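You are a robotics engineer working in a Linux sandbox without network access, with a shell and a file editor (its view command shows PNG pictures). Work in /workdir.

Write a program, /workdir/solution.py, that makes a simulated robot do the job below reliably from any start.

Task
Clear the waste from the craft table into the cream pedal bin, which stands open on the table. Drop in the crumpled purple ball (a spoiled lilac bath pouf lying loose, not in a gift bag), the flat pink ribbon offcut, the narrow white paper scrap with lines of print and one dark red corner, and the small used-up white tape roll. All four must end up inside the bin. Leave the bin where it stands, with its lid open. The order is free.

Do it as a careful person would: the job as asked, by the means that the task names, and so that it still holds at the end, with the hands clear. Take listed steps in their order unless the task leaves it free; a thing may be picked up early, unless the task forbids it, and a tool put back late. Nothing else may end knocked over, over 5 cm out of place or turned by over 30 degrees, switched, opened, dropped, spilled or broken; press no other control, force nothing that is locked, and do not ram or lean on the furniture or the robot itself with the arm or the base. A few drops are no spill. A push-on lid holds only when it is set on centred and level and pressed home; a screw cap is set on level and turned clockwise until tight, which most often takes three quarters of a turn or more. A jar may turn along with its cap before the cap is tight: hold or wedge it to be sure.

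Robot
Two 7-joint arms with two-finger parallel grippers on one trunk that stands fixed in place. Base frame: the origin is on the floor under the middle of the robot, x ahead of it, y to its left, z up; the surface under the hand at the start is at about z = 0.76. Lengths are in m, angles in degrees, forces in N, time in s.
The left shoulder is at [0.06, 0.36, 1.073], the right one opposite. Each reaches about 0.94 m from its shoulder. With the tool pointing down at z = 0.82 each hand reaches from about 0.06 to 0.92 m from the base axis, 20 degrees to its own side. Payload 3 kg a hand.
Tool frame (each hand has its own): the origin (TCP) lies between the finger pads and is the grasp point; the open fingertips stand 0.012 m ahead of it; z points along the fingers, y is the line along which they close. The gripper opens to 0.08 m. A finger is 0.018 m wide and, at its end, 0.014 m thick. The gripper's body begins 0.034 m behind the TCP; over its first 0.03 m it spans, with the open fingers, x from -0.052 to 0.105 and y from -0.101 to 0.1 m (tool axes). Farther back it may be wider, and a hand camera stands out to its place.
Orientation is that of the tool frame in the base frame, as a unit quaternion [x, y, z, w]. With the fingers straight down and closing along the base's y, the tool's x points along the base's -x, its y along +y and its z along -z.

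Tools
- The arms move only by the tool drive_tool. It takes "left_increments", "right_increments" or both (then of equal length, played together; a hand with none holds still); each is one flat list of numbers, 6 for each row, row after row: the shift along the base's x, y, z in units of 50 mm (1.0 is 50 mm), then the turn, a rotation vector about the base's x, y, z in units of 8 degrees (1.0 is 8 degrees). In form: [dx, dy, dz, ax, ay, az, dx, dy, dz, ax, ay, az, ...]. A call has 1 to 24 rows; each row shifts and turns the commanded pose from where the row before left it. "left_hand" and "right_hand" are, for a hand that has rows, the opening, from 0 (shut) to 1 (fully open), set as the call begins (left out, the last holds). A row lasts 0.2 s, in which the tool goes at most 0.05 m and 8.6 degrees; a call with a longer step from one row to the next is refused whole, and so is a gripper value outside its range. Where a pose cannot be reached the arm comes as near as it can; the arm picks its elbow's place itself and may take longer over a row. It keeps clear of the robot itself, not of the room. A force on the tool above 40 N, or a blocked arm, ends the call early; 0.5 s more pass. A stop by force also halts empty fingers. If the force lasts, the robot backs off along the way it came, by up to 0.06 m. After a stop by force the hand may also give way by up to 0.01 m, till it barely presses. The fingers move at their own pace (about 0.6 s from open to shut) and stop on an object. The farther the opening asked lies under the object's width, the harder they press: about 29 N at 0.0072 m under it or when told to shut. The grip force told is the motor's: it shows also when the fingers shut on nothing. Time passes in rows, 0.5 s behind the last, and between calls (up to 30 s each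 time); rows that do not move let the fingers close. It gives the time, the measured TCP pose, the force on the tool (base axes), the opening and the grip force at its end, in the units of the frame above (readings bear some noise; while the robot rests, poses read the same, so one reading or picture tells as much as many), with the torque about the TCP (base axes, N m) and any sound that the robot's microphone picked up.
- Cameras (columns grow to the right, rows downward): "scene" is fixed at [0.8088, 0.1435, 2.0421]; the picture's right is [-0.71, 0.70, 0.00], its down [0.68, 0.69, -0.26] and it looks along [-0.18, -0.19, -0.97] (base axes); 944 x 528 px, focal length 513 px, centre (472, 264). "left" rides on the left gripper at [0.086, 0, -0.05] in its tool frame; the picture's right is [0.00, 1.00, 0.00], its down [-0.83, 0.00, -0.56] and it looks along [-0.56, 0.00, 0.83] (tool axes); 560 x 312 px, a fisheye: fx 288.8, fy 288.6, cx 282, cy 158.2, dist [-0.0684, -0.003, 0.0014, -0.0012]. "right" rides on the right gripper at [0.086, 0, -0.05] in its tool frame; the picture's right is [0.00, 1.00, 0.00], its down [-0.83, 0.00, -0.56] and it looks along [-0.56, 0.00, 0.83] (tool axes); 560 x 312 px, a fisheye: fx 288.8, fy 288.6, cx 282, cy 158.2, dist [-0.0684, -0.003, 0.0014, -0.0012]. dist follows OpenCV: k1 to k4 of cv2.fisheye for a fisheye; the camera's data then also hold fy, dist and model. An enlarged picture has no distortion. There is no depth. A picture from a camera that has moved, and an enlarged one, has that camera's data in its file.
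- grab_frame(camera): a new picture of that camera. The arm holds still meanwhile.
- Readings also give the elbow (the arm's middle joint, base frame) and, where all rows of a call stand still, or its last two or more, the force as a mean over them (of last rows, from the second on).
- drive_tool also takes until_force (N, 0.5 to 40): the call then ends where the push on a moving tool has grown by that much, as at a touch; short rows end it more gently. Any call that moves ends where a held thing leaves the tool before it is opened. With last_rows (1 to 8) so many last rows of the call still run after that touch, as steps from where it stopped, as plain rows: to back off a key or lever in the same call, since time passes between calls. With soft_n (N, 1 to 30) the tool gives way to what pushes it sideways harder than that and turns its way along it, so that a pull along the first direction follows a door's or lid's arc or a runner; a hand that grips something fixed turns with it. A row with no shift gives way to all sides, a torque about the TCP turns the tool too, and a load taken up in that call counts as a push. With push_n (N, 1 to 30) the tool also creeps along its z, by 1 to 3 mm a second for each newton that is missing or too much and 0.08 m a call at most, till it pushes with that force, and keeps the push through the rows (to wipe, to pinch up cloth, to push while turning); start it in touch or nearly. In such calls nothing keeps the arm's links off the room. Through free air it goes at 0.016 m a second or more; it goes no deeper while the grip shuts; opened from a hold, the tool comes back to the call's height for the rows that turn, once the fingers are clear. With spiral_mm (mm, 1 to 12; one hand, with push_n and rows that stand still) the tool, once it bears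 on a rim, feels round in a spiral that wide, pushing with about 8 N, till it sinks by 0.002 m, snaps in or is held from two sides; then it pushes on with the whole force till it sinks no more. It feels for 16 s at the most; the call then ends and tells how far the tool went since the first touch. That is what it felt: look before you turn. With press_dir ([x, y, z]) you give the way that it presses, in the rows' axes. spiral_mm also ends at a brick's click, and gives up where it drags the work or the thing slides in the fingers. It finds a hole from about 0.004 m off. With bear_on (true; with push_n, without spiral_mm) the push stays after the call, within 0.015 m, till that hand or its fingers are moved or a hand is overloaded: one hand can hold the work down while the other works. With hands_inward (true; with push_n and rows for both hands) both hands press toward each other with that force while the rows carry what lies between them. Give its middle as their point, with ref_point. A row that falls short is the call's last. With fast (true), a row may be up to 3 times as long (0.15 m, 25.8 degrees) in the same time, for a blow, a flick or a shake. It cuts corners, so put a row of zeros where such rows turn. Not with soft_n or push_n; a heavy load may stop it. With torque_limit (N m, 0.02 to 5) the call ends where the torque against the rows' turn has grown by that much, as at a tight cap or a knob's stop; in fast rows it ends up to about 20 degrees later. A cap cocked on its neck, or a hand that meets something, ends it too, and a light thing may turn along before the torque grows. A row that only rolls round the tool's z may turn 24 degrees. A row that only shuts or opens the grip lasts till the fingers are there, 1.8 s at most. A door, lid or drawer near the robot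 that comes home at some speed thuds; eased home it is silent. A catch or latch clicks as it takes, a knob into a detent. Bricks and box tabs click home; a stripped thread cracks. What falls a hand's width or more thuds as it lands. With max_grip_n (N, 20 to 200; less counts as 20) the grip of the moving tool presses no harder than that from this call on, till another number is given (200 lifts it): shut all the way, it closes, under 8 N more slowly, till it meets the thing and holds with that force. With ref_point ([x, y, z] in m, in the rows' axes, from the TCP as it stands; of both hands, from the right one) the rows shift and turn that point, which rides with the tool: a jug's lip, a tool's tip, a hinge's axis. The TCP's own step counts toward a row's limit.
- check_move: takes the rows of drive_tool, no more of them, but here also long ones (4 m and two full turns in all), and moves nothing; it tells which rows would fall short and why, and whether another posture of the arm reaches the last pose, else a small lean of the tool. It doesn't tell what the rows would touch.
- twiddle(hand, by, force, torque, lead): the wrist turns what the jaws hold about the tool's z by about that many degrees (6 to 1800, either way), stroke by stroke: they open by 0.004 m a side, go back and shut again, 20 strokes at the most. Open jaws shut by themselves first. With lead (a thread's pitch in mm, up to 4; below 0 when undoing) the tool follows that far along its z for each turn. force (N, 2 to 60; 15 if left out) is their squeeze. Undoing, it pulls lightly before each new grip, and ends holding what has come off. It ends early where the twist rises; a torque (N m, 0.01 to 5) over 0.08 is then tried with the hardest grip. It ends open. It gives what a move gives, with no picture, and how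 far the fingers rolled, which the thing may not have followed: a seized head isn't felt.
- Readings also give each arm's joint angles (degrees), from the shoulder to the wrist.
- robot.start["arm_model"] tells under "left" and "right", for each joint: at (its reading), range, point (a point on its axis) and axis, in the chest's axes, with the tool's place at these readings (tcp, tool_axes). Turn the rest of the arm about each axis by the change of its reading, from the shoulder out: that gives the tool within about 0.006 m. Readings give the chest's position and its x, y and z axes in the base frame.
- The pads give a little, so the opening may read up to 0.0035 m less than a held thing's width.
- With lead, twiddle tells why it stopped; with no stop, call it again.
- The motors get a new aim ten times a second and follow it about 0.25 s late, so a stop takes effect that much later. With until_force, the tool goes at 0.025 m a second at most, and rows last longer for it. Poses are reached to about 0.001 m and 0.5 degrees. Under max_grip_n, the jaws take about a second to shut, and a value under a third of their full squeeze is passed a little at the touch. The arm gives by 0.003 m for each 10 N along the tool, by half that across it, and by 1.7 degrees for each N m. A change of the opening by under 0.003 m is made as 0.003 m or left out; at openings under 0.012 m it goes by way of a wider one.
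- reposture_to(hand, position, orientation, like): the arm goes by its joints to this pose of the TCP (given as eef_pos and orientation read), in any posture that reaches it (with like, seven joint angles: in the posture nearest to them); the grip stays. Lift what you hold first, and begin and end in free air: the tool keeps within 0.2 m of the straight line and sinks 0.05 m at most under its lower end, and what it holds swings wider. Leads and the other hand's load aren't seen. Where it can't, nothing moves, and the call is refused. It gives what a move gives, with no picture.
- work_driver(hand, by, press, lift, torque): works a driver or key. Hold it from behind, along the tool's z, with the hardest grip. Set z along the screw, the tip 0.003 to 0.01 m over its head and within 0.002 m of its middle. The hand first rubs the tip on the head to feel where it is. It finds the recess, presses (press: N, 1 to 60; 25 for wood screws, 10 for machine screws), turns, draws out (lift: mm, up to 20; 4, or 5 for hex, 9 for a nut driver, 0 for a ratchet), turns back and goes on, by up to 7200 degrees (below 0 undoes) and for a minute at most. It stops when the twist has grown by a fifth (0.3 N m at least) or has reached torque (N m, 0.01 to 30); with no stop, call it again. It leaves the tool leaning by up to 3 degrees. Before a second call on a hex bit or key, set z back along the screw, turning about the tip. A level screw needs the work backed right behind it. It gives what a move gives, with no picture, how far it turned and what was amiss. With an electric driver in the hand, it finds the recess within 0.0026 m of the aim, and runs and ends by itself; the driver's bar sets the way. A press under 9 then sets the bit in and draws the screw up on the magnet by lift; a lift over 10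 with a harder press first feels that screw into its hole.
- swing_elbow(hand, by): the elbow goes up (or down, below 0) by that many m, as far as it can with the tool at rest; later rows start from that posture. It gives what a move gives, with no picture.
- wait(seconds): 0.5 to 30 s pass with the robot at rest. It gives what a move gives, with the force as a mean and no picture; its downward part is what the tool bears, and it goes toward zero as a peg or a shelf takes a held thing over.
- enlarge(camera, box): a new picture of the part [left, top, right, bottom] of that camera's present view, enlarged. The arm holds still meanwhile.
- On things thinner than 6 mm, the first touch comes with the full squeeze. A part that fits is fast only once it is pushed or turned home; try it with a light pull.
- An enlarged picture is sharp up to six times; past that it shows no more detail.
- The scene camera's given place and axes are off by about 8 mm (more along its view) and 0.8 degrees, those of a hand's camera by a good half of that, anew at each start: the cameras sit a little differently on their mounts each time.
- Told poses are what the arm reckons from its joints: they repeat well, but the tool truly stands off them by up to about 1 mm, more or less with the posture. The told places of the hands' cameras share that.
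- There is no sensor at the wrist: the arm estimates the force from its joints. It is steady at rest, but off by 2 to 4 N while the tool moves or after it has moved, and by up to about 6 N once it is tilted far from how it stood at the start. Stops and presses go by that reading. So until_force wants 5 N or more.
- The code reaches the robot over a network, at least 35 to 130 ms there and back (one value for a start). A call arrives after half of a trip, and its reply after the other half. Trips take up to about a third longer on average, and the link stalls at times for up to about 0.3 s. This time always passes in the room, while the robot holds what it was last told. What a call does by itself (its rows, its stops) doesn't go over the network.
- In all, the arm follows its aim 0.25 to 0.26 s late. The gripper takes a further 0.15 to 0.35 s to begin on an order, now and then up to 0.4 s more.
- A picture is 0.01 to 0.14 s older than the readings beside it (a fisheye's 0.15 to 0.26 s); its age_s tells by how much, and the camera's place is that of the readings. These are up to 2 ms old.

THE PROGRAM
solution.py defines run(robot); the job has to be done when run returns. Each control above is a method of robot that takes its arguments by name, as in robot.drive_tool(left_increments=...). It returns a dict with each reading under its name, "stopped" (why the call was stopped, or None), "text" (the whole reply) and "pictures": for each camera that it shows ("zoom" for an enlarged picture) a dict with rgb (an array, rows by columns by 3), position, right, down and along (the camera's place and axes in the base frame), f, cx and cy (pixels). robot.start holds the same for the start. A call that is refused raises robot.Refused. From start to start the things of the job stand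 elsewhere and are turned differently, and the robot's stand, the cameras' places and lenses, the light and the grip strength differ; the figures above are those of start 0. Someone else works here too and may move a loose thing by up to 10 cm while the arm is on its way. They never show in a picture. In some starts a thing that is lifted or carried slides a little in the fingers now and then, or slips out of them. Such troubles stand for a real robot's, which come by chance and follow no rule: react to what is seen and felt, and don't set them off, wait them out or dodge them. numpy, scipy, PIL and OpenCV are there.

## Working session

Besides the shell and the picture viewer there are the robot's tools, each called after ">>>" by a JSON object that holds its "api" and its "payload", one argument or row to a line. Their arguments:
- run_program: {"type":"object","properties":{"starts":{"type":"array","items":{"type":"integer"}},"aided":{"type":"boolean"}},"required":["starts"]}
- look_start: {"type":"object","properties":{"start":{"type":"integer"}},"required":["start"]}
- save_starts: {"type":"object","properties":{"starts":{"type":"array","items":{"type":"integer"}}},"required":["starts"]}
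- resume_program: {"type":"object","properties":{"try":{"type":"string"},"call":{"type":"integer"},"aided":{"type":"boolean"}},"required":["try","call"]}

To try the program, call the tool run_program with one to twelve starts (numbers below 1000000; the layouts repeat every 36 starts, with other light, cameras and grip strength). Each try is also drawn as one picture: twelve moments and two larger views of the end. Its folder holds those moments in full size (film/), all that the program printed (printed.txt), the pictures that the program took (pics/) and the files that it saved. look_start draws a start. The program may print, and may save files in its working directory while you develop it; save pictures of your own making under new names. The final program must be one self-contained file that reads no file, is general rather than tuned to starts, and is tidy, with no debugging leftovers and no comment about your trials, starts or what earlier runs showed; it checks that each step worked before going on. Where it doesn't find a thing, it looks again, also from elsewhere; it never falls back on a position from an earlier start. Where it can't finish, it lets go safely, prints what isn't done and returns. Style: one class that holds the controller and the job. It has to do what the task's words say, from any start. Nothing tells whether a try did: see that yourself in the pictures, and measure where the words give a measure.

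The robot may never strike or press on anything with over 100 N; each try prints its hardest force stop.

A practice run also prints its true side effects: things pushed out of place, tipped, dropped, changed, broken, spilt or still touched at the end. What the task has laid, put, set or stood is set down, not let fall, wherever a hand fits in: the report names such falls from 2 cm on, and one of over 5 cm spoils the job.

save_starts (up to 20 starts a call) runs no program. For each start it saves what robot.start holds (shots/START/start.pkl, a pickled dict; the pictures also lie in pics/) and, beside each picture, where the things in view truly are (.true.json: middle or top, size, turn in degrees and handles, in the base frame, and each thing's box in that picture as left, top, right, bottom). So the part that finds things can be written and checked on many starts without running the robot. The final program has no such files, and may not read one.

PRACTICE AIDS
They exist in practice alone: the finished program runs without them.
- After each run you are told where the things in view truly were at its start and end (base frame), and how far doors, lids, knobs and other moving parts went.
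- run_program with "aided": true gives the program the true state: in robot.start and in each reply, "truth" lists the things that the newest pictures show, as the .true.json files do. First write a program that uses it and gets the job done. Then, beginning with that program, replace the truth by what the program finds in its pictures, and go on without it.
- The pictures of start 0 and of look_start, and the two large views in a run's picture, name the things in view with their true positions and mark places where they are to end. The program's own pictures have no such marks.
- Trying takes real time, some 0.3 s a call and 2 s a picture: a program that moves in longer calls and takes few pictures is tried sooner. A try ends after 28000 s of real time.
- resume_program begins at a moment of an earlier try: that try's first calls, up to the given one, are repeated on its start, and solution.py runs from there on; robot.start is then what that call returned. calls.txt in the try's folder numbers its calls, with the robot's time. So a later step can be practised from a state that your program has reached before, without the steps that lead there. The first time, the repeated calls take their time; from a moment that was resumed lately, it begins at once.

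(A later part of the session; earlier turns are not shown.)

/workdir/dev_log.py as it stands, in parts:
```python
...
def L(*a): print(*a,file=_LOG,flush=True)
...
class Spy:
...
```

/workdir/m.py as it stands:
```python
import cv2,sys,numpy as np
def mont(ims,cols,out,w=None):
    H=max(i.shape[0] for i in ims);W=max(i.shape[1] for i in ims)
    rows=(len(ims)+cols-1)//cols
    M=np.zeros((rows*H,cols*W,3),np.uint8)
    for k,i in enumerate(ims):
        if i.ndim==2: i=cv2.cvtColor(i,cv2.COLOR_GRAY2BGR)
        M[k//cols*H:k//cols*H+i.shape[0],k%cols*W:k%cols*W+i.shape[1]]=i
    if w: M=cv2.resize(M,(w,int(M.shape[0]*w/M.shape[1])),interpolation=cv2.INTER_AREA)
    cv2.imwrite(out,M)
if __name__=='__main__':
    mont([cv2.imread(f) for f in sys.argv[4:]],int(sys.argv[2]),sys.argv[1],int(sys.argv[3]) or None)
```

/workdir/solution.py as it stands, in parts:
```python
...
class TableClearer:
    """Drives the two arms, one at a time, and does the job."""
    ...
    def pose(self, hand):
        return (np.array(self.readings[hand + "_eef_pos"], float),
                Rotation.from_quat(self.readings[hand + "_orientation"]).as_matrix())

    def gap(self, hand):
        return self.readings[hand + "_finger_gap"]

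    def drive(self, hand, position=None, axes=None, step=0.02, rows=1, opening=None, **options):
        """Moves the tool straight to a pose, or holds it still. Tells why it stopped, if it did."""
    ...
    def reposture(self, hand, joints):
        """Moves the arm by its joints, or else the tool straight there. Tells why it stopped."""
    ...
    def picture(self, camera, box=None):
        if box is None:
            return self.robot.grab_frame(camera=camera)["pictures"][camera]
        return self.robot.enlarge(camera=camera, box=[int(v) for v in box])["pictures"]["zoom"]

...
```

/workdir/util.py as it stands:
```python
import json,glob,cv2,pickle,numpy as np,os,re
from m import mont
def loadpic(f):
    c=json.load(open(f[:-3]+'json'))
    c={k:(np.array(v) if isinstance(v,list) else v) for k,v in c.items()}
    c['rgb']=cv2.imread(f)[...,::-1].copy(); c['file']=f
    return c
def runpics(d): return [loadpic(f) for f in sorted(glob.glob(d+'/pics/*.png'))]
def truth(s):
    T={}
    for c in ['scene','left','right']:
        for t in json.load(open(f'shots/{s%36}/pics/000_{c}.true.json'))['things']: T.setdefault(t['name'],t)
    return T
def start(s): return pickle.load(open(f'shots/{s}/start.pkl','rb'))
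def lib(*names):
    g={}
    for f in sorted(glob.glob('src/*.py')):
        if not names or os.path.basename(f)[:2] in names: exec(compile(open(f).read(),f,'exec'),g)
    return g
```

View /workdir/runs/009_start14/film.png

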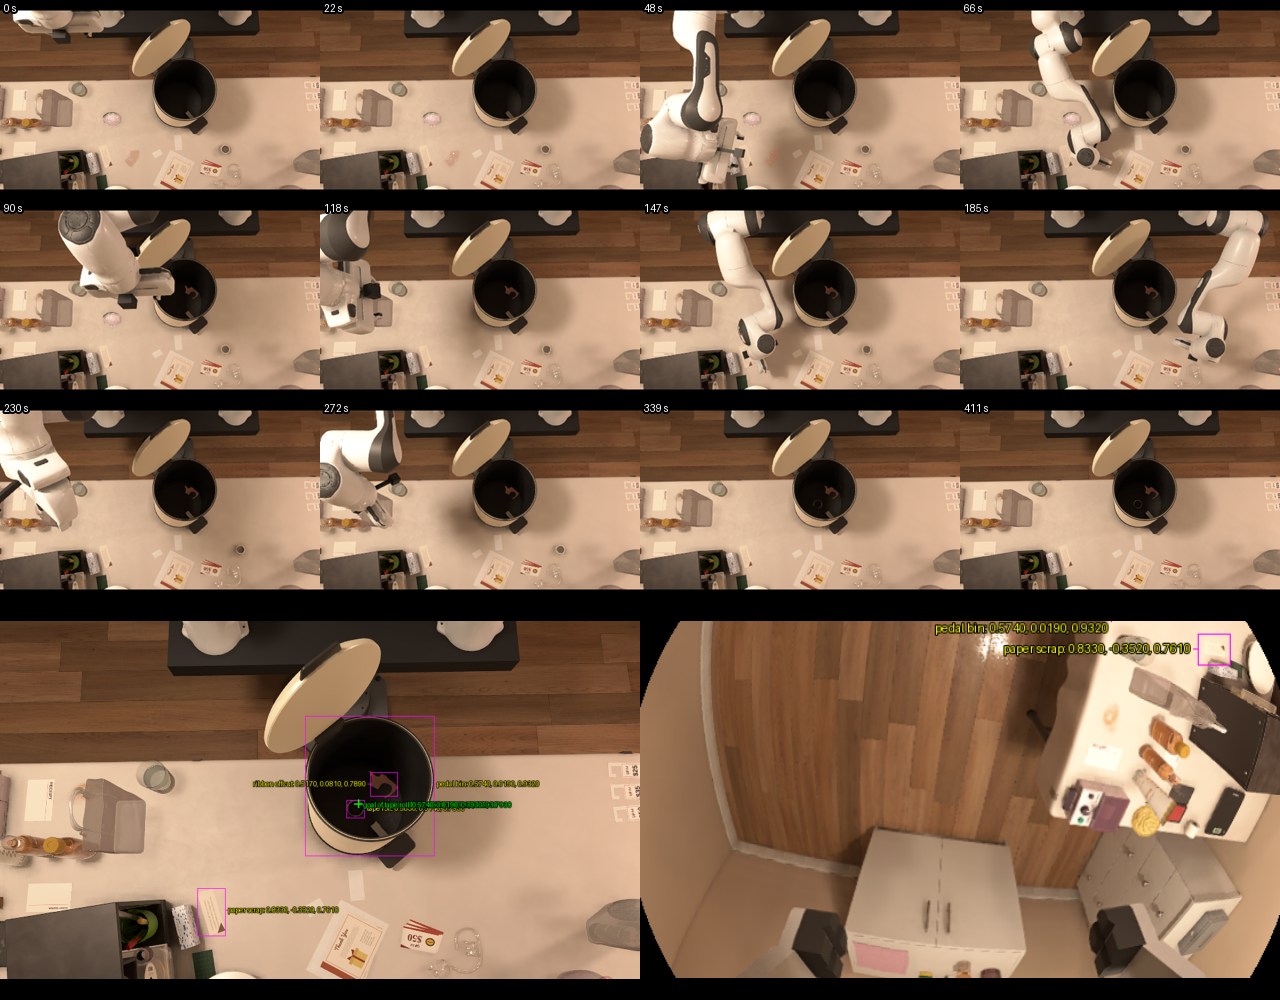

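```bash
cd /workdir && python3 - <<'E'
from util import *
ims=[]
for d in ['009_start3','009_start27']:
    P=[p for p in runpics('runs/'+d) if 'zoom' not in p['file'] and 'scene' not in p['file']][8:]
    ims+=[p['rgb'][...,::-1] for p in P[:12]]
mont(ims,4,'v/a.png',1900)
E
```

```text
(no output)
```

View /workdir/v/a.png

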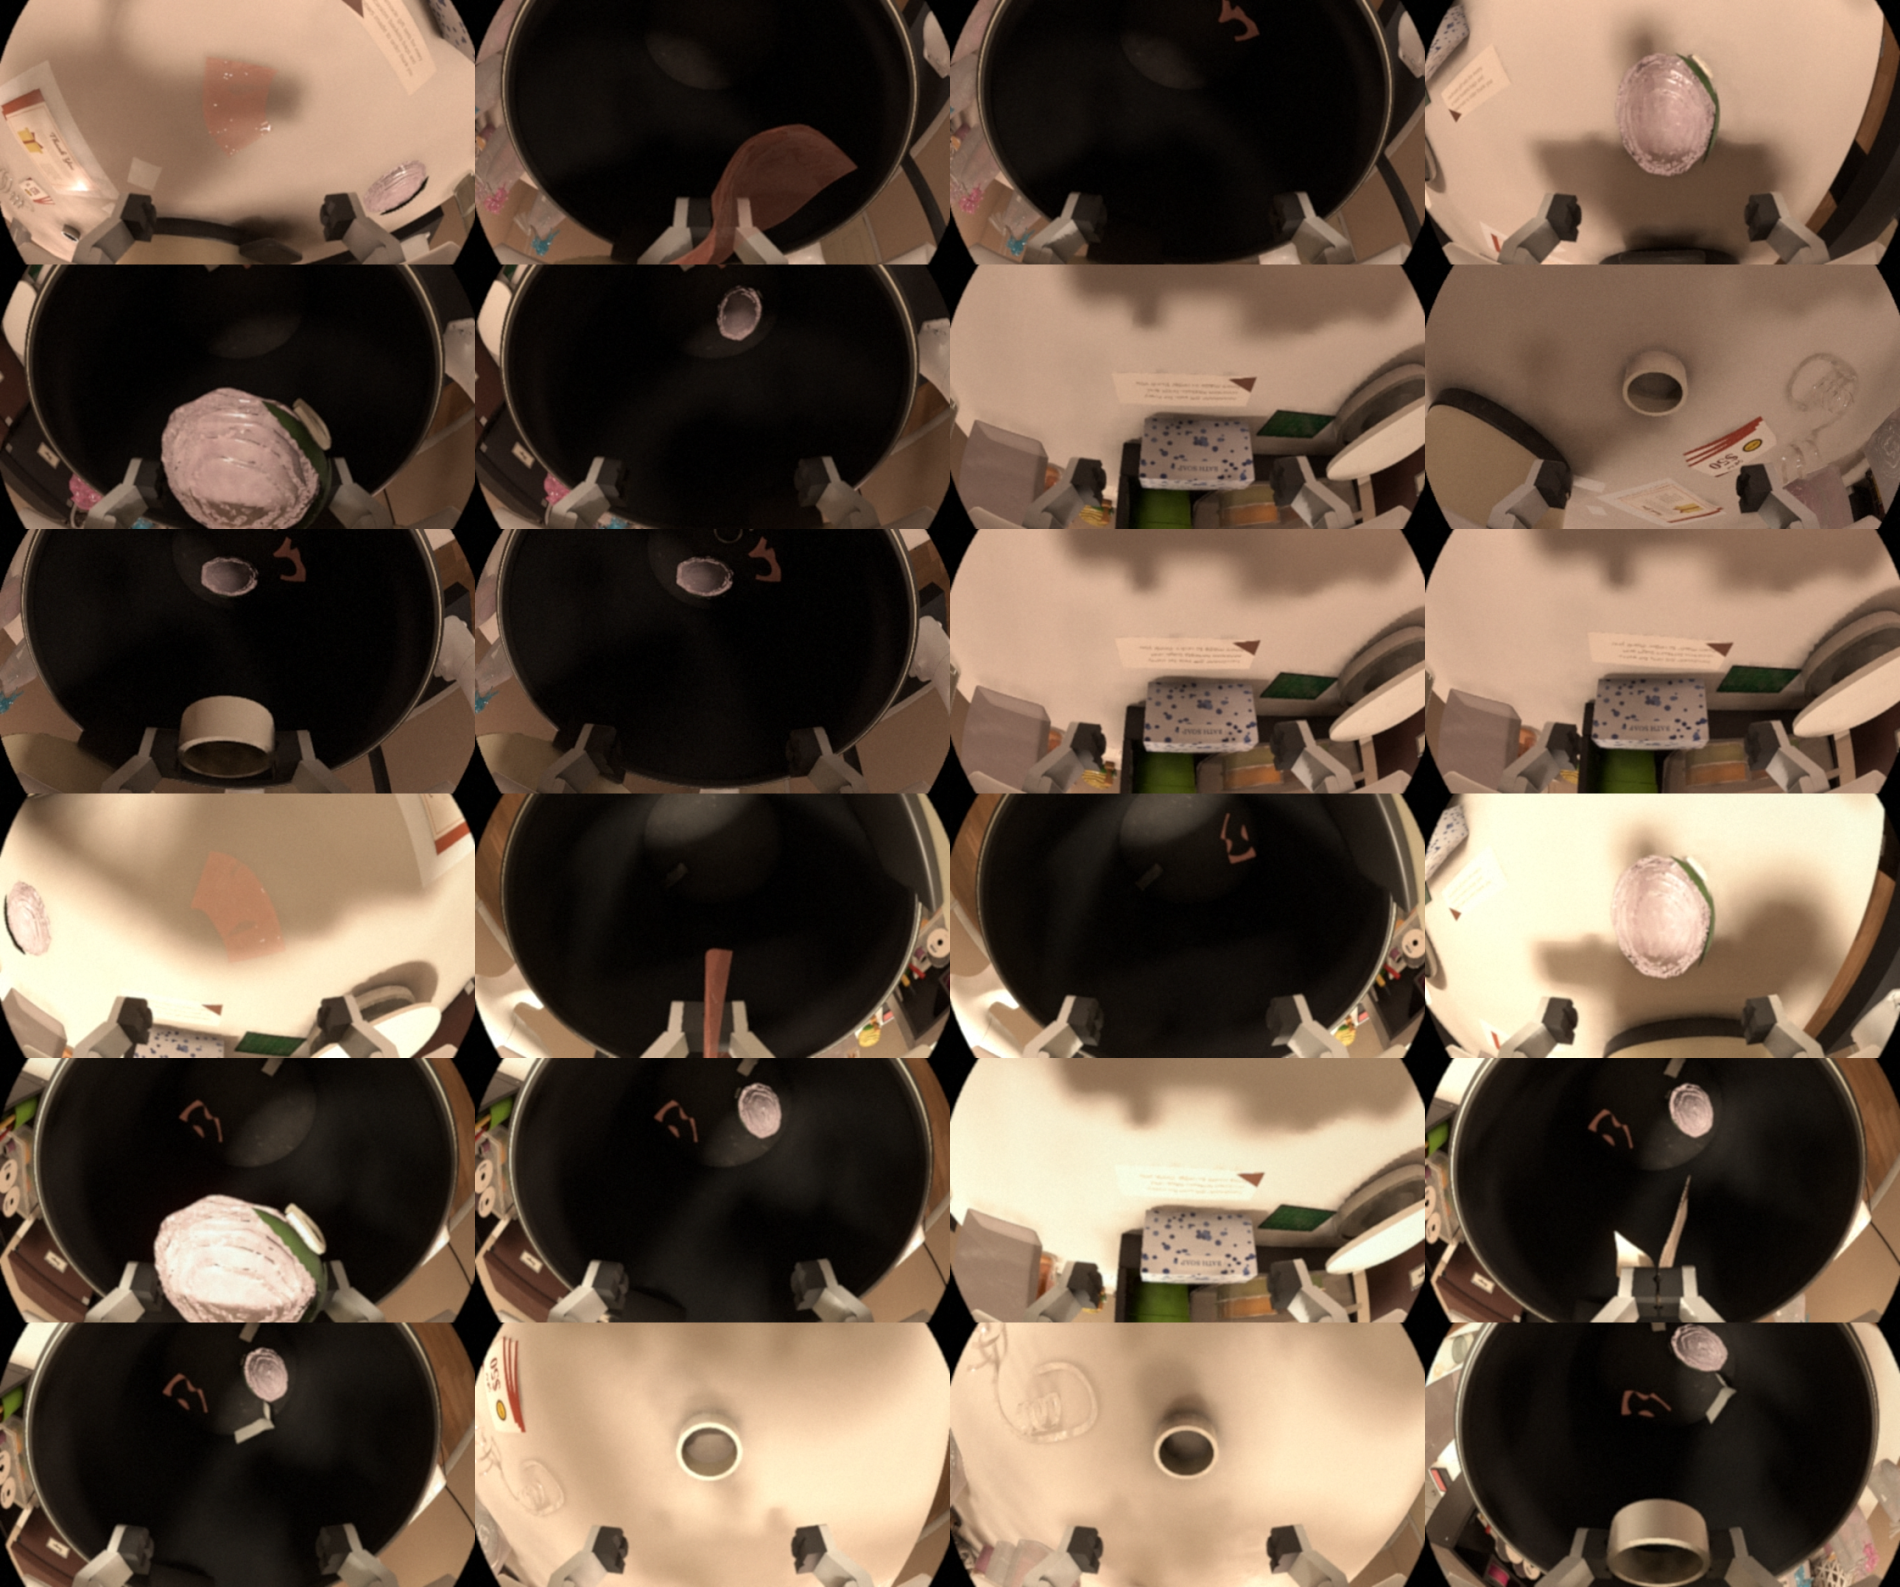

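```bash
cd /workdir && cat > probe.py <<'E'
def run(robot):
    spy=Spy(robot); J=TableClearer(spy); spy.job=J
    h='right'; p,a=J.pose(h)
    if DEEP:
        J.drive(h,p-[0,0,0.008],step=0.002,until_force=5); J.drive(h,J.pose(h)[0]+[0,0,0.001])
    J.drive(h,rows=6,opening=OPEN,**KW); L('grip',J.readings['right_grasp_force'])
    J.drive(h,p+[0,0,0.085],step=0.012)
    W=[np.array(q,float) for q in ([-19,20,20,95,-2,66,-88],[-27,15,24,71,10,95,-98],[-34,9,28,48,20,124,-109],[-27,15,24,71,10,95,-98])]
    for k in range(24):
        if J.reposture(h,W[k%4]): break
    robot.wait(seconds=2); J.picture(h); J.picture('scene')
    print('t',J.readings['t'],'gap',J.gap(h),'k',k)
E
(cat src/*.py dev_log.py; echo "DEEP=True; OPEN=0.064; KW={}"; cat probe.py) > solution.py
```

```text
(no output)
```

>>> {"api": "resume_program", "payload": {
  "try": "009_start14",
  "call": 81,
  "aided": true
}}

```text
start 14: the program ran to its end; ended at 146 s after 26 calls; force stops 0; side effects: lilac pouf on the floor; picture: runs/010_start14/film.png
truly, at the start (base frame, m): packed bath pouf middle [0.652, -0.321, 0.772], turned 0.0 degrees; pedal bin middle [0.574, 0.019, 0.932], turned 129.0 degrees; paper scrap middle [0.833, -0.352, 0.761], its own corners [[0.879, -0.316, 0.76], [0.774, -0.35, 0.76], [0.786, -0.388, 0.76], [0.891, -0.354, 0.76]], 100% lying open; ribbon offcut middle [0.84, -0.217, 0.762]; tape roll middle [0.811, 0.246, 0.769], turned -50.0 degrees; pedal bin lid middle [0.459, -0.074, 1.234], turned to 94.0 degrees (shut 0.0, open 94.0)
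truly, at the end (base frame, m): packed bath pouf middle [-0.104, -0.722, 0.011], turned 7.0 degrees; pedal bin middle [0.574, 0.019, 0.932], turned 129.0 degrees; paper scrap middle [0.833, -0.352, 0.761], its own corners [[0.879, -0.316, 0.76], [0.774, -0.35, 0.76], [0.786, -0.388, 0.76], [0.891, -0.354, 0.76]], 100% lying open; ribbon offcut middle [0.517, 0.081, 0.789]; tape roll middle [0.811, 0.246, 0.769], turned -50.0 degrees; pedal bin lid middle [0.459, -0.074, 1.234], turned to 94.0 degrees (shut 0.0, open 94.0); empty gift bag back handle middle [0.615, -0.548, 1.007], turned -88.0 degrees; empty gift bag front handle middle [0.615, -0.581, 1.001], turned -90.0 degrees
truly, parts that move: pedal bin lid turns from 0 (shut) to 94 (open) degrees: 94 at the start, 94 to 94 on the way, 94 at the end; spray button slides from 0 (shut) to 4 (open) mm: -0 at the start, -0 to -0 on the way, -0 at the end; turntable plate turns from 0 (shut) to 360 (open) degrees: 0 at the start, 0 to 0 on the way, 0 at the end; pedal turns from 0 (shut) to 6 (open) degrees: -0 at the start, -0 to -0 on the way, -0 at the end
t 143.0 gap 0.0641 k 18
```

```bash
cd /workdir && cut -c1-260 runs/010_start14/log.txt | sed 's/dq \[[^]]*\]//; s/room 9.000//'
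```

```text
1 drive r t107.9 [ 0.652 -0.32   0.773] q [ -9  37  12 116 -16  28 -75] dq  F [-0.3  0.  -1.4] gap 0.0801  {'until_force': 5} stopped in row 4 (right hand): the force on the tool changed by as much as was asked; the commanded pose now lies on the row
2 drive r t108.7 [ 0.652 -0.32   0.774] q [ -9  37  12 116 -16  28 -75] dq  F [-0.5 -0.3 -1.4] gap 0.0801    
3 drive r t110.8 [ 0.652 -0.32   0.774] q [ -9  37  12 116 -16  28 -75] dq  F [-0.6 -0.3 -1.4] gap 0.0678  {'right_hand': 0.8}  
grip 19.3
4 drive r t113.0 [ 0.651 -0.32   0.861] q [-12  26  16 118 -12  37 -78] dq  F [-2.  -1.7 -0.8] gap 0.0678    
5 repos r t114.5 [ 0.714 -0.365  1.058] q [-18  20  19  95  -2  66 -88]  F [-3.2  0.4 -1.6] gap 0.0678    
6 repos r t116.0 [ 0.678 -0.385  1.277] q [-24  15  20  71  11  95 -99]  F [-2.3  0.1 -2. ] gap 0.0678    
7 repos r t117.4 [ 0.54  -0.366  1.466] q [ -28    8   21   48   21  124 -110]  F [-1.8  0.  -1.6] gap 0.0675    
8 repos r t118.9 [ 0.679 -0.384  1.277] q [-23  14  19  71  12  95 -99]  F [-2.  -0.7 -0.1] gap 0.0675    
9 repos r t120.4 [ 0.714 -0.365  1.058] q [-19  20  20  95  -2  66 -88]  F [-1.4  2.  -0.9] gap 0.0675    
10 repos r t121.8 [ 0.679 -0.385  1.277] q [-25  15  22  70  11  96 -98]  F [-2.6  0.4 -0.9] gap 0.0675    
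11 repos r t123.4 [ 0.54  -0.366  1.467] q [ -30    9   23   47   21  125 -109]  F [-1.7  1.4 -0.9] gap 0.0675    
12 repos r t125.7 [ 0.679 -0.385  1.277] q [-24  15  20  71  11  95 -99]  F [-1.3 -0.6 -0.9] gap 0.0675    
13 repos r t127.2 [ 0.713 -0.365  1.058] q [-17  20  18  95  -1  66 -89]  F [-3.1 -0.8 -1.2] gap 0.0672    
14 repos r t129.4 [ 0.679 -0.384  1.277] q [-23  14  19  71  11  95 -99]  F [-1.5 -0.4 -1.9] gap 0.0672    
15 repos r t130.9 [ 0.54  -0.367  1.466] q [ -28    9   20   48   22  124 -110]  F [-0.3  0.4 -1.5] gap 0.0672    
16 repos r t132.5 [ 0.678 -0.384  1.276] q [-27  15  23  71  10  95 -98]  F [-2.2 -1.1 -2.7] gap 0.0672    
17 repos r t133.9 [ 0.714 -0.365  1.058] q [-19  20  21  95  -2  66 -88]  F [-0.7  0.  -2.3] gap 0.0672    
18 repos r t135.9 [ 0.678 -0.384  1.277] q [-25  15  22  71  10  95 -98]  F [-2.8  0.8 -0.9] gap 0.0658    
19 repos r t137.4 [ 0.541 -0.366  1.466] q [ -30    8   23   48   21  124 -110]  F [-2.9 -1.1 -2.1] gap 0.0658    
20 repos r t138.8 [ 0.679 -0.385  1.277] q [-24  15  20  71  11  95 -98]  F [-1.  -0.7 -1.8] gap 0.0658    
21 repos r t140.3 [ 0.714 -0.365  1.058] q [-17  20  18  95  -1  66 -89]  F [-3.1  0.7 -1.1] gap 0.0658    
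22 repos r t141.8 [ 0.679 -0.384  1.276] q [-23  14  19  71  11  95 -99]  F [-1.9 -0.4 -3.2] gap 0.0658    
23 repos r t143.0 [ 0.634 -0.383  1.36 ] q [ -25   12   19   62   16  107 -104]  F [-0.2 -2.3 -4. ] gap 0.0641   stopped (right hand): the held thing left the tool; the commanded pose is now the measured one ['heard: t
24 grab_frame {'camera': 'right'}
25 grab_frame {'camera': 'scene'}
```

```bash
cd /workdir && sed -i 's/J.drive(h,J.pose(h)\[0\]+\[0,0,0.001\])/J.drive(h,J.pose(h)[0]+[0,0,0.0003])/' probe.py && (cat src/*.py dev_log.py; echo "DEEP=True; OPEN=0.0; KW={}"; cat probe.py) > solution.py
```

```text
(no output)
```

>>> {"api": "resume_program", "payload": {
  "try": "009_start14",
  "call": 81,
  "aided": true
}}

```text
start 14: the program ran to its end; ended at 126 s after 14 calls; force stops 0; side effects: lilac pouf on the floor; picture: runs/011_start14/film.png
truly, at the start (base frame, m): packed bath pouf middle [0.652, -0.321, 0.772], turned 0.0 degrees; pedal bin middle [0.574, 0.019, 0.932], turned 129.0 degrees; paper scrap middle [0.833, -0.352, 0.761], its own corners [[0.879, -0.316, 0.76], [0.774, -0.35, 0.76], [0.786, -0.388, 0.76], [0.891, -0.354, 0.76]], 100% lying open; ribbon offcut middle [0.84, -0.217, 0.762]; tape roll middle [0.811, 0.246, 0.769], turned -50.0 degrees; pedal bin lid middle [0.459, -0.074, 1.234], turned to 94.0 degrees (shut 0.0, open 94.0)
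truly, at the end (base frame, m): pedal bin middle [0.574, 0.019, 0.932], turned 129.0 degrees; paper scrap middle [0.833, -0.352, 0.761], its own corners [[0.879, -0.316, 0.76], [0.774, -0.35, 0.76], [0.786, -0.388, 0.76], [0.891, -0.354, 0.76]], 100% lying open; ribbon offcut middle [0.517, 0.081, 0.789]; tape roll middle [0.811, 0.246, 0.769], turned -50.0 degrees; pedal bin lid middle [0.459, -0.074, 1.234], turned to 94.0 degrees (shut 0.0, open 94.0); empty gift bag back handle middle [0.615, -0.548, 1.007], turned -88.0 degrees; empty gift bag front handle middle [0.615, -0.581, 1.001], turned -90.0 degrees
truly, parts that move: pedal bin lid turns from 0 (shut) to 94 (open) degrees: 94 at the start, 94 to 94 on the way, 94 at the end
t 123.3 gap 0.0218 k 6
```

```bash
cd /workdir && cut -c1-260 runs/011_start14/log.txt | sed 's/dq \[[^]]*\]//; s/room 9.000//; s/q \[[^]]*\]//'
```

```text
1 drive r t107.9 [ 0.652 -0.32   0.773]  dq  F [-0.3  0.  -1.4] gap 0.0801  {'until_force': 5} stopped in row 4 (right hand): the force on the tool changed by as much as was asked; the commanded pose now lies on the row
2 drive r t108.7 [ 0.652 -0.32   0.773]  dq  F [-0.3 -0.1 -1.3] gap 0.0801    
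3 drive r t110.8 [ 0.652 -0.32   0.773]  dq  F [-0.3  0.  -1.4] gap 0.0672  {'right_hand': 0.0}  
grip 28.7
4 drive r t113.0 [ 0.652 -0.32   0.861]  dq  F [-2.  -1.7 -0.6] gap 0.0672    
5 repos r t114.5 [ 0.714 -0.365  1.058]   F [-3.1  0.6 -1.5] gap 0.0672    
6 repos r t116.0 [ 0.678 -0.385  1.277]   F [-2.1  0.1 -2. ] gap 0.0669    
7 repos r t117.4 [ 0.541 -0.366  1.465]   F [-1.4 -0.6 -2.2] gap 0.0669    
8 repos r t118.9 [ 0.679 -0.385  1.277]   F [-2.  -0.7 -0.3] gap 0.0669    
9 repos r t120.5 [ 0.714 -0.364  1.057]   F [-1.3  1.  -0.6] gap 0.0669    
10 repos r t122.0 [ 0.679 -0.384  1.277]   F [-3.3  0.6 -0.5] gap 0.0655    
11 repos r t123.3 [ 0.61  -0.381  1.392]   F [-0.3 -1.2 -3.3] gap 0.0218   stopped (right hand): the held thing left the tool; the commanded pose is now the measured one ['heard: t
12 grab_frame {'camera': 'right'}
13 grab_frame {'camera': 'scene'}
```

```bash
cd /workdir && for s in 3 27 14; do echo start $s; awk '/gap 0\.0[0-6]/{for(i=1;i<=NF;i++){if($i~/^t[0-9]/)t=$i; if($i=="gap")g=$(i+1)}; printf "%s:%s ",t,g} /drop/{print ""}' runs/009_start$s/log.txt; echo; done; cat runs/010_start14/calls.txt | tail -3; python3 - <<'E'
import sys; sys.path.insert(0,'/workdir')
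from util import *
import glob
P=runpics('/workdir/runs/009_start3')
print([p['file'][-14:] for p in P if 'zoom' in p['file']][19:])
E
```

```text
start 3
t67.3:0.0014 t69.5:0.0014 t71.6:0.0014 t73.0:0.0014 t74.3:0.0014 t76.0:0.0014 
t95.0:0.0677 t97.0:0.0677 t98.9:0.0677 t100.5:0.0677 t101.8:0.0666 t103.2:0.0666 
t123.1:0.0558 t124.3:0.0558 t127.3:0.0558 t128.5:0.0554 t172.1:0.0414 t174.1:0.0414 t175.7:0.0414 t177.1:0.0414 t178.5:0.041 t179.9:0.041 t181.6:0.041 t183.3:0.041 t185.2:0.041 t186.8:0.041 t188.3:0.041 t189.8:0.041 
t233.0:0.0562 t234.2:0.0562 t237.1:0.0562 t238.3:0.0558 t279.4:0.0565 t281.3:0.0565 t284.3:0.0565 t285.5:0.0565 
start 27
t71.2:0.0015 t73.3:0.0015 t75.2:0.0015 t76.7:0.0015 t78.2:0.0015 t80.3:0.0015 t82.6:0.0015 t84.2:0.0015 t85.7:0.0015 
t111.2:0.0668 t113.2:0.0668 t115.0:0.0668 t116.6:0.0668 t118.1:0.0668 t119.5:0.0668 t120.9:0.0668 
t146.8:0.0558 t148.0:0.0558 t150.9:0.0558 t152.1:0.0558 t155.3:0.0015 t157.5:0.0015 t159.2:0.0015 t160.7:0.0015 t162.6:0.0015 t164.6:0.0015 t166.0:0.0015 t167.3:0.0015 
t227.4:0.0423 t229.4:0.0423 t231.3:0.0423 t232.7:0.0423 t234.3:0.0423 t236.5:0.0423 t239.1:0.0423 

start 14
t65.8:0.002 t68.0:0.002 t69.8:0.002 t71.8:0.002 t73.4:0.002 t75.0:0.002 t77.3:0.002 t79.4:0.002 t80.7:0.002 
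t108.7:0.0675 t110.7:0.0675 t112.5:0.0675 t113.9:0.0675 t115.1:0.0196 
t134.5:0.056 t135.7:0.056 t138.7:0.056 t139.9:0.0563 t252.6:0.0554 t254.5:0.0554 t257.6:0.0557 t258.8:0.056 t305.0:0.0417 t307.0:0.0417 t308.8:0.0417 t310.9:0.0417 t314.3:0.0417 t315.5:0.0412 
t382.4:0.056 t383.6:0.056 t386.5:0.056 t387.7:0.0563 
105 145.6 s wait
106 145.7 s grab_frame
107 145.8 s grab_frame
['s/055_zoom.png', 's/083_zoom.png', 's/106_zoom.png', 's/138_zoom.png', 's/175_zoom.png', 's/176_zoom.png', 's/177_zoom.png', 's/178_zoom.png', 's/179_zoom.png', 's/180_zoom.png', 's/181_zoom.png', 's/188_zoom.png', 's/212_zoom.png', 's/213_zoom.png', 's/214_zoom.png', 's/215_zoom.png', 's/216_zoom.png', 's/217_zoom.png', 's/218_zoom.png', 's/225_zoom.png', 's/249_zoom.png', 's/250_zoom.png', 's/251_zoom.png', 's/252_zoom.png', 's/253_zoom.png', 's/254_zoom.png', 's/255_zoom.png']
```

```bash
cd /workdir && cat > probe.py <<'E'
def run(robot):
    spy=Spy(robot); J=TableClearer(spy); spy.job=J
    h='right'; p,a=J.pose(h)
    J.drive(h,p-[0,0,0.008],step=0.002,until_force=5); J.drive(h,J.pose(h)[0]+[0,0,0.0003])
    J.drive(h,rows=6,opening=OPEN,**KW); J.picture(h)
    J.drive(h,p+[0,0,0.05],step=0.012); J.picture(h)
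    for k in range(4):
        J.readings=spy.wait(seconds=4); L('wait',J.readings['t'],J.gap(h)); J.picture(h)
    for k in range(14):
        s=J.drive(h,p+[0,0,0.05+0.1*(k%2==0)],step=0.02); J.picture(h)
        if s: break
    robot.wait(seconds=2); J.picture(h); J.picture('scene')
    print('t',J.readings['t'],'gap',J.gap(h),'k',k)
E
(cat src/*.py dev_log.py; echo "OPEN=0.0; KW={}"; cat probe.py) > solution.py
```

```text
(no output)
```

>>> {"api": "resume_program", "payload": {
  "try": "009_start14",
  "call": 81,
  "aided": true
}}

```text
start 14: the program ran to its end; ended at 160 s after 45 calls; force stops 0; side effects: lilac pouf is still touched; picture: runs/012_start14/film.png
truly, at the start (base frame, m): packed bath pouf middle [0.652, -0.321, 0.772], turned 0.0 degrees; pedal bin middle [0.574, 0.019, 0.932], turned 129.0 degrees; paper scrap middle [0.833, -0.352, 0.761], its own corners [[0.879, -0.316, 0.76], [0.774, -0.35, 0.76], [0.786, -0.388, 0.76], [0.891, -0.354, 0.76]], 100% lying open; ribbon offcut middle [0.84, -0.217, 0.762]; tape roll middle [0.811, 0.246, 0.769], turned -50.0 degrees; pedal bin lid middle [0.459, -0.074, 1.234], turned to 94.0 degrees (shut 0.0, open 94.0)
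truly, at the end (base frame, m): packed bath pouf middle [0.652, -0.323, 0.825], turned -3.0 degrees; pedal bin middle [0.574, 0.019, 0.932], turned 129.0 degrees; paper scrap middle [0.833, -0.352, 0.761], its own corners [[0.879, -0.316, 0.76], [0.774, -0.35, 0.76], [0.786, -0.388, 0.76], [0.891, -0.354, 0.76]], 100% lying open; ribbon offcut middle [0.517, 0.081, 0.789]; tape roll middle [0.811, 0.246, 0.769], turned -50.0 degrees; water glass middle [0.5, -0.483, 0.813], turned -90.0 degrees; soap box middle [0.865, -0.406, 0.79], turned -164.0 degrees; empty gift bag middle [0.615, -0.565, 0.861]; paint pen cap middle [0.844, -0.471, 0.921], turned -90.0 degrees; paint pen middle [0.835, -0.514, 0.87], turned -90.0 degrees; pen cup middle [0.858, -0.504, 0.841], turned -90.0 degrees; paint pen cap middle [0.827, -0.518, 0.921], turned -90.0 degrees; paint pen middle [0.883, -0.493, 0.869], turned -89.0 degrees; tape backing middle [0.827, -0.093, 0.76], its own corners [[0.83, -0.066, 0.76], [0.803, -0.08, 0.76], [0.824, -0.12, 0.76], [0.851, -0.106, 0.76]], 100% lying open; paint pen middle [0.869, -0.529, 0.87], turned -90.0 degrees; empty gift bag back handle middle [0.615, -0.548, 1.007], turned -88.0 degrees
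truly, parts that move: pedal bin lid turns from 0 (shut) to 94 (open) degrees: 94 at the start, 94 to 94 on the way, 94 at the end
t 157.1 gap 0.0669 k 13
```

```bash
cd /workdir && grep -v grab runs/012_start14/log.txt | cut -c1-260 | sed 's/dq \[[^]]*\]//; s/room 9.000//; s/q \[[^]]*\]//'; python3 - <<'E'
from util import *
P=[p for p in runpics('runs/012_start14') if 'right' in p['file']]
print(len(P))
mont([p['rgb'][110:,130:440,::-1] for p in P[-24:]],6,'v/a.png')
E
```

```text
1 drive r t107.9 [ 0.652 -0.32   0.773]  dq  F [-0.3  0.  -1.4] gap 0.0801  {'until_force': 5} stopped in row 4 (right hand): the force on the tool changed by as much as was asked; the commanded pose now lies on the row
2 drive r t108.7 [ 0.652 -0.32   0.773]  dq  F [-0.3 -0.1 -1.3] gap 0.0801    
3 drive r t110.8 [ 0.652 -0.32   0.773]  dq  F [-0.3  0.  -1.4] gap 0.0672  {'right_hand': 0.0}  
5 drive r t112.5 [ 0.652 -0.32   0.826]  dq  F [-2.6  1.5 -2.6] gap 0.0672    
7 wait {'seconds': 4}
wait 117.2 0.0672
9 wait {'seconds': 4}
wait 121.8 0.0672
11 wait {'seconds': 4}
wait 126.5 0.0672
13 wait {'seconds': 4}
wait 131.1 0.0672
15 drive r t133.0 [ 0.652 -0.32   0.926]  dq  F [-2.3 -0.2 -1.9] gap 0.0672    
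17 drive r t134.9 [ 0.652 -0.32   0.827]  dq  F [-3.1  0.6 -0.4] gap 0.0672    
19 drive r t136.5 [ 0.652 -0.32   0.926]  dq  F [-2.  -0.1 -2.8] gap 0.0669    
21 drive r t138.2 [ 0.652 -0.32   0.827]  dq  F [-2.4 -0.8 -2.5] gap 0.0669    
23 drive r t139.9 [ 0.651 -0.32   0.925]  dq  F [-3.2 -0.6 -1.3] gap 0.0669    
25 drive r t141.7 [ 0.652 -0.32   0.826]  dq  F [-2.9 -0.2 -1.9] gap 0.0669    
27 drive r t143.6 [ 0.652 -0.32   0.927]  dq  F [-1.6 -0.5 -2.7] gap 0.0669    
29 drive r t145.4 [ 0.652 -0.32   0.826]  dq  F [-2.2  1.  -1.1] gap 0.0669    
31 drive r t147.3 [ 0.651 -0.321  0.926]  dq  F [-2.  -0.3 -2.5] gap 0.0669    
33 drive r t149.7 [ 0.652 -0.32   0.827]  dq  F [-3.4 -0.4 -1.3] gap 0.0669    
35 drive r t152.1 [ 0.652 -0.32   0.925]  dq  F [-2.   0.3 -2.4] gap 0.0669    
37 drive r t153.8 [ 0.652 -0.32   0.827]  dq  F [-2.5 -1.  -1.3] gap 0.0669    
39 drive r t155.5 [ 0.651 -0.321  0.926]  dq  F [-1.5  1.2 -1.8] gap 0.0669    
41 drive r t157.1 [ 0.652 -0.32   0.827]  dq  F [-3.7 -0.5 -2.9] gap 0.0669    
21
```

View /workdir/v/a.png

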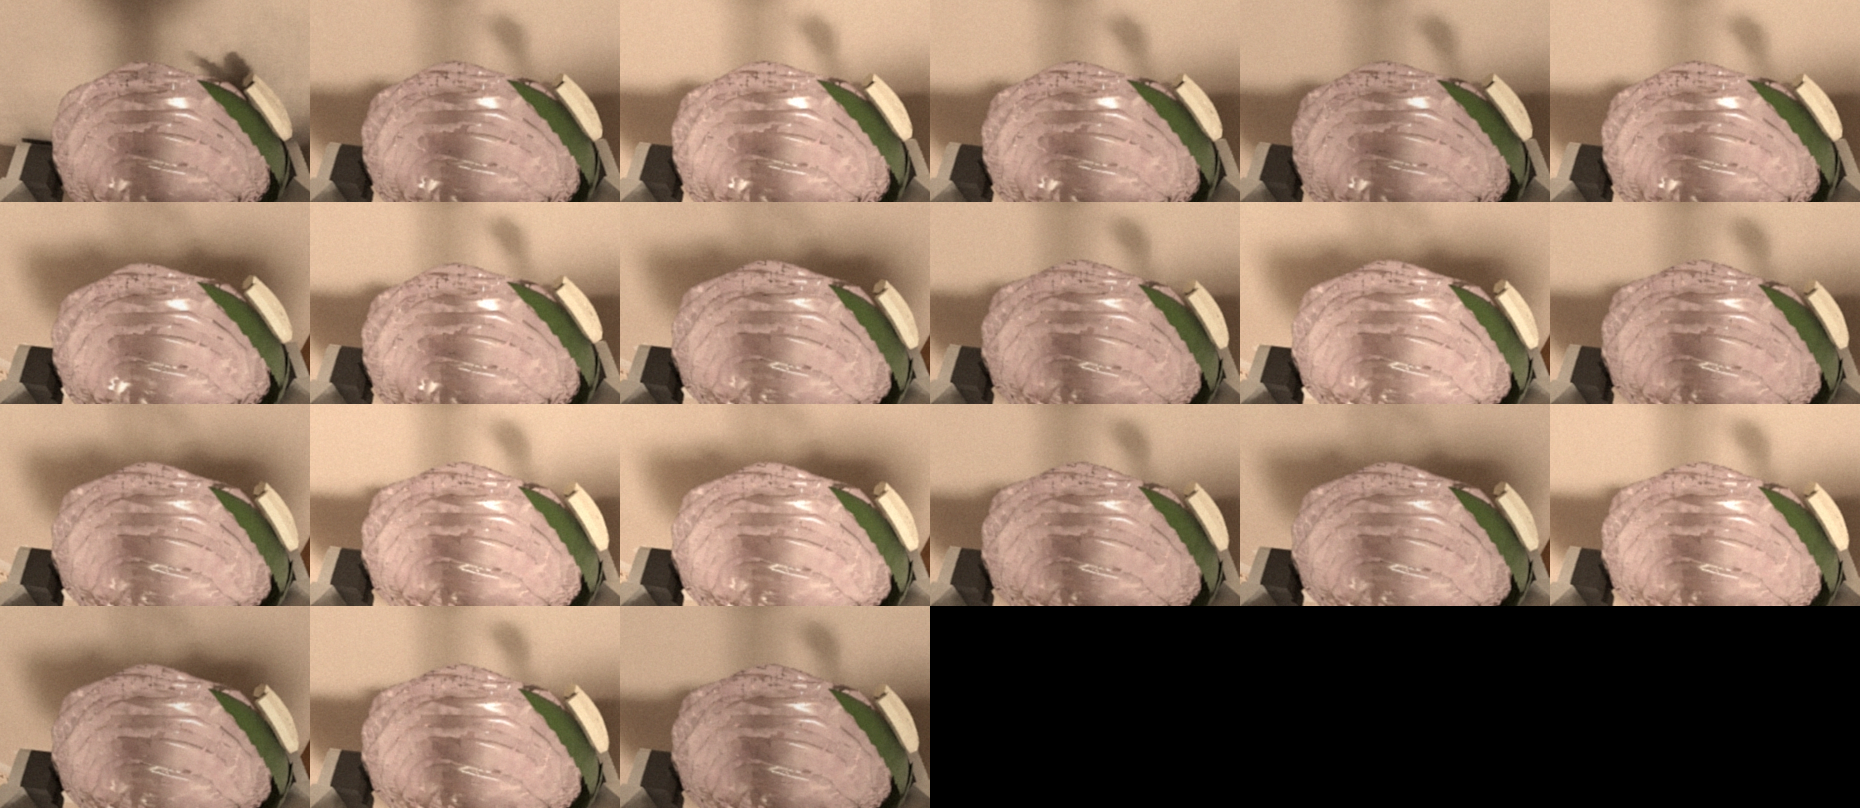

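```bash
cd /workdir && grep -v -e enlarge -e repos -e 'plan_' runs/009_start27/log.txt | tail -32 | cut -c1-200 | sed 's/dq //; s/q \[[^]]*\]//' | uniq; cat src/05_const.py | tail -16
```

```text
truth tape [0.633, 0.692, 0.769]
132 grab_frame {'camera': 'left'}
truth tape [0.633, 0.692, 0.769]
133 drive l t184.7 [0.636 0.7   0.858]   F [ 0.1 -1.2  0.5] gap 0.0795 room 0.059 {'left_hand': 1.0}  
134 drive l t185.9 [0.634 0.695 0.804]   F [ 0.7 -1.   1. ] gap 0.0795 room 0.025   
135 drive l t187.7 [0.633 0.693 0.776]   F [-0.1 -1.8  2.2] gap 0.0795 room 0.023 {'until_force': 8}  
136 drive l t190.1 [0.633 0.693 0.776]   F [ 0.  -1.8  2.1] gap 0.0 room 0.023 {'left_hand': 0.0}  
137 drive l t192.1 [0.636 0.7   0.859]   F [2.4 0.  0. ] gap 0.0 room 0.059   
138 drive l t194.1 [0.636 0.7   0.859]   F [ 2.3 -0.1  0. ] gap 0.0798 room 0.060 {'left_hand': 1.0}  
>> pick (('tape',), None)
truth tape [0.722, 0.721, 0.769]
162 grab_frame {'camera': 'left'}
truth tape [0.722, 0.721, 0.769]
163 drive l t222.0 [0.721 0.721 0.859]   F [-0.2 -0.6  2. ] gap 0.0798 room 0.067 {'left_hand': 1.0}  
164 drive l t223.4 [0.723 0.72  0.804]   F [0.4 0.8 0.8] gap 0.0798 room 0.049   
165 drive l t225.2 [0.722 0.721 0.776]   F [ 1.2  0.4 -1.1] gap 0.0798 room 0.036 {'until_force': 8}  
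166 drive l t227.4 [0.722 0.721 0.776]   F [ 1.3  0.5 -1.1] gap 0.0423 room 0.036 {'left_hand': 0.0}  
167 drive l t229.4 [0.721 0.721 0.859]   F [ 0.2 -0.6 -0.1] gap 0.0423 room 0.064   
>> pick (('tape',), 'left')
173 grab_frame {'camera': 'left'}
174 drive l t241.4 [0.515 0.327 1.128]   F [-1.  -2.2  1.1] gap 0.08 room 0.035 {'left_hand': 1.0}  ['heard: thud']
175 grab_frame {'camera': 'left'}
>> drop (('left',), True)
cpu 16.793893003
FINGERTIPS = np.array([0, 0, 0.012])

# How far a planned pose may stray from the ideal one: the offset that costs 1, and its limit.
# The columns: along the thing, across it, up (m), then turn, lean and roll (degrees).
LOOK_LEEWAY = ((0.05, 0.05, 0.08, 999, 10, 10), (0.1, 0.1, 0.2, 90, 40, 35))
DROP_LEEWAY = ((0.02, 0.02, 0.04, 999, 25, 20), (0.04, 0.04, 0.16, 90, 50, 30))
THINGS = {
    "ribbon": SimpleNamespace(yaw=0, size=(0.085, 0.045, 0.006), flat=True, opening=0.08,
                              leeway=((0.005, 0.005, 1, 60, 15, 1), (0.012, 0.008, 0, 90, 38, 0))),
    "pouf": SimpleNamespace(yaw=0, size=(0.096, 0.07, 0.024), flat=False, opening=0.08,
                            leeway=((0.005, 1, 1, 4, 15, 5), (0.01, 0, 0, 8, 38, 6))),
    "paper": SimpleNamespace(yaw=90, size=(0.11, 0.04, 0.001), flat=True, opening=0.056,
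                             leeway=((0.012, 0.006, 1, 8, 15, 1), (0.018, 0.007, 0, 14, 30, 0))),
    "tape": SimpleNamespace(yaw=0, size=(0.043, 0.043, 0.019), flat=False, opening=0.08,
                            leeway=((1, 1, 1, 999, 12, 5), (0, 0, 0, 90, 35, 6))),
}
```

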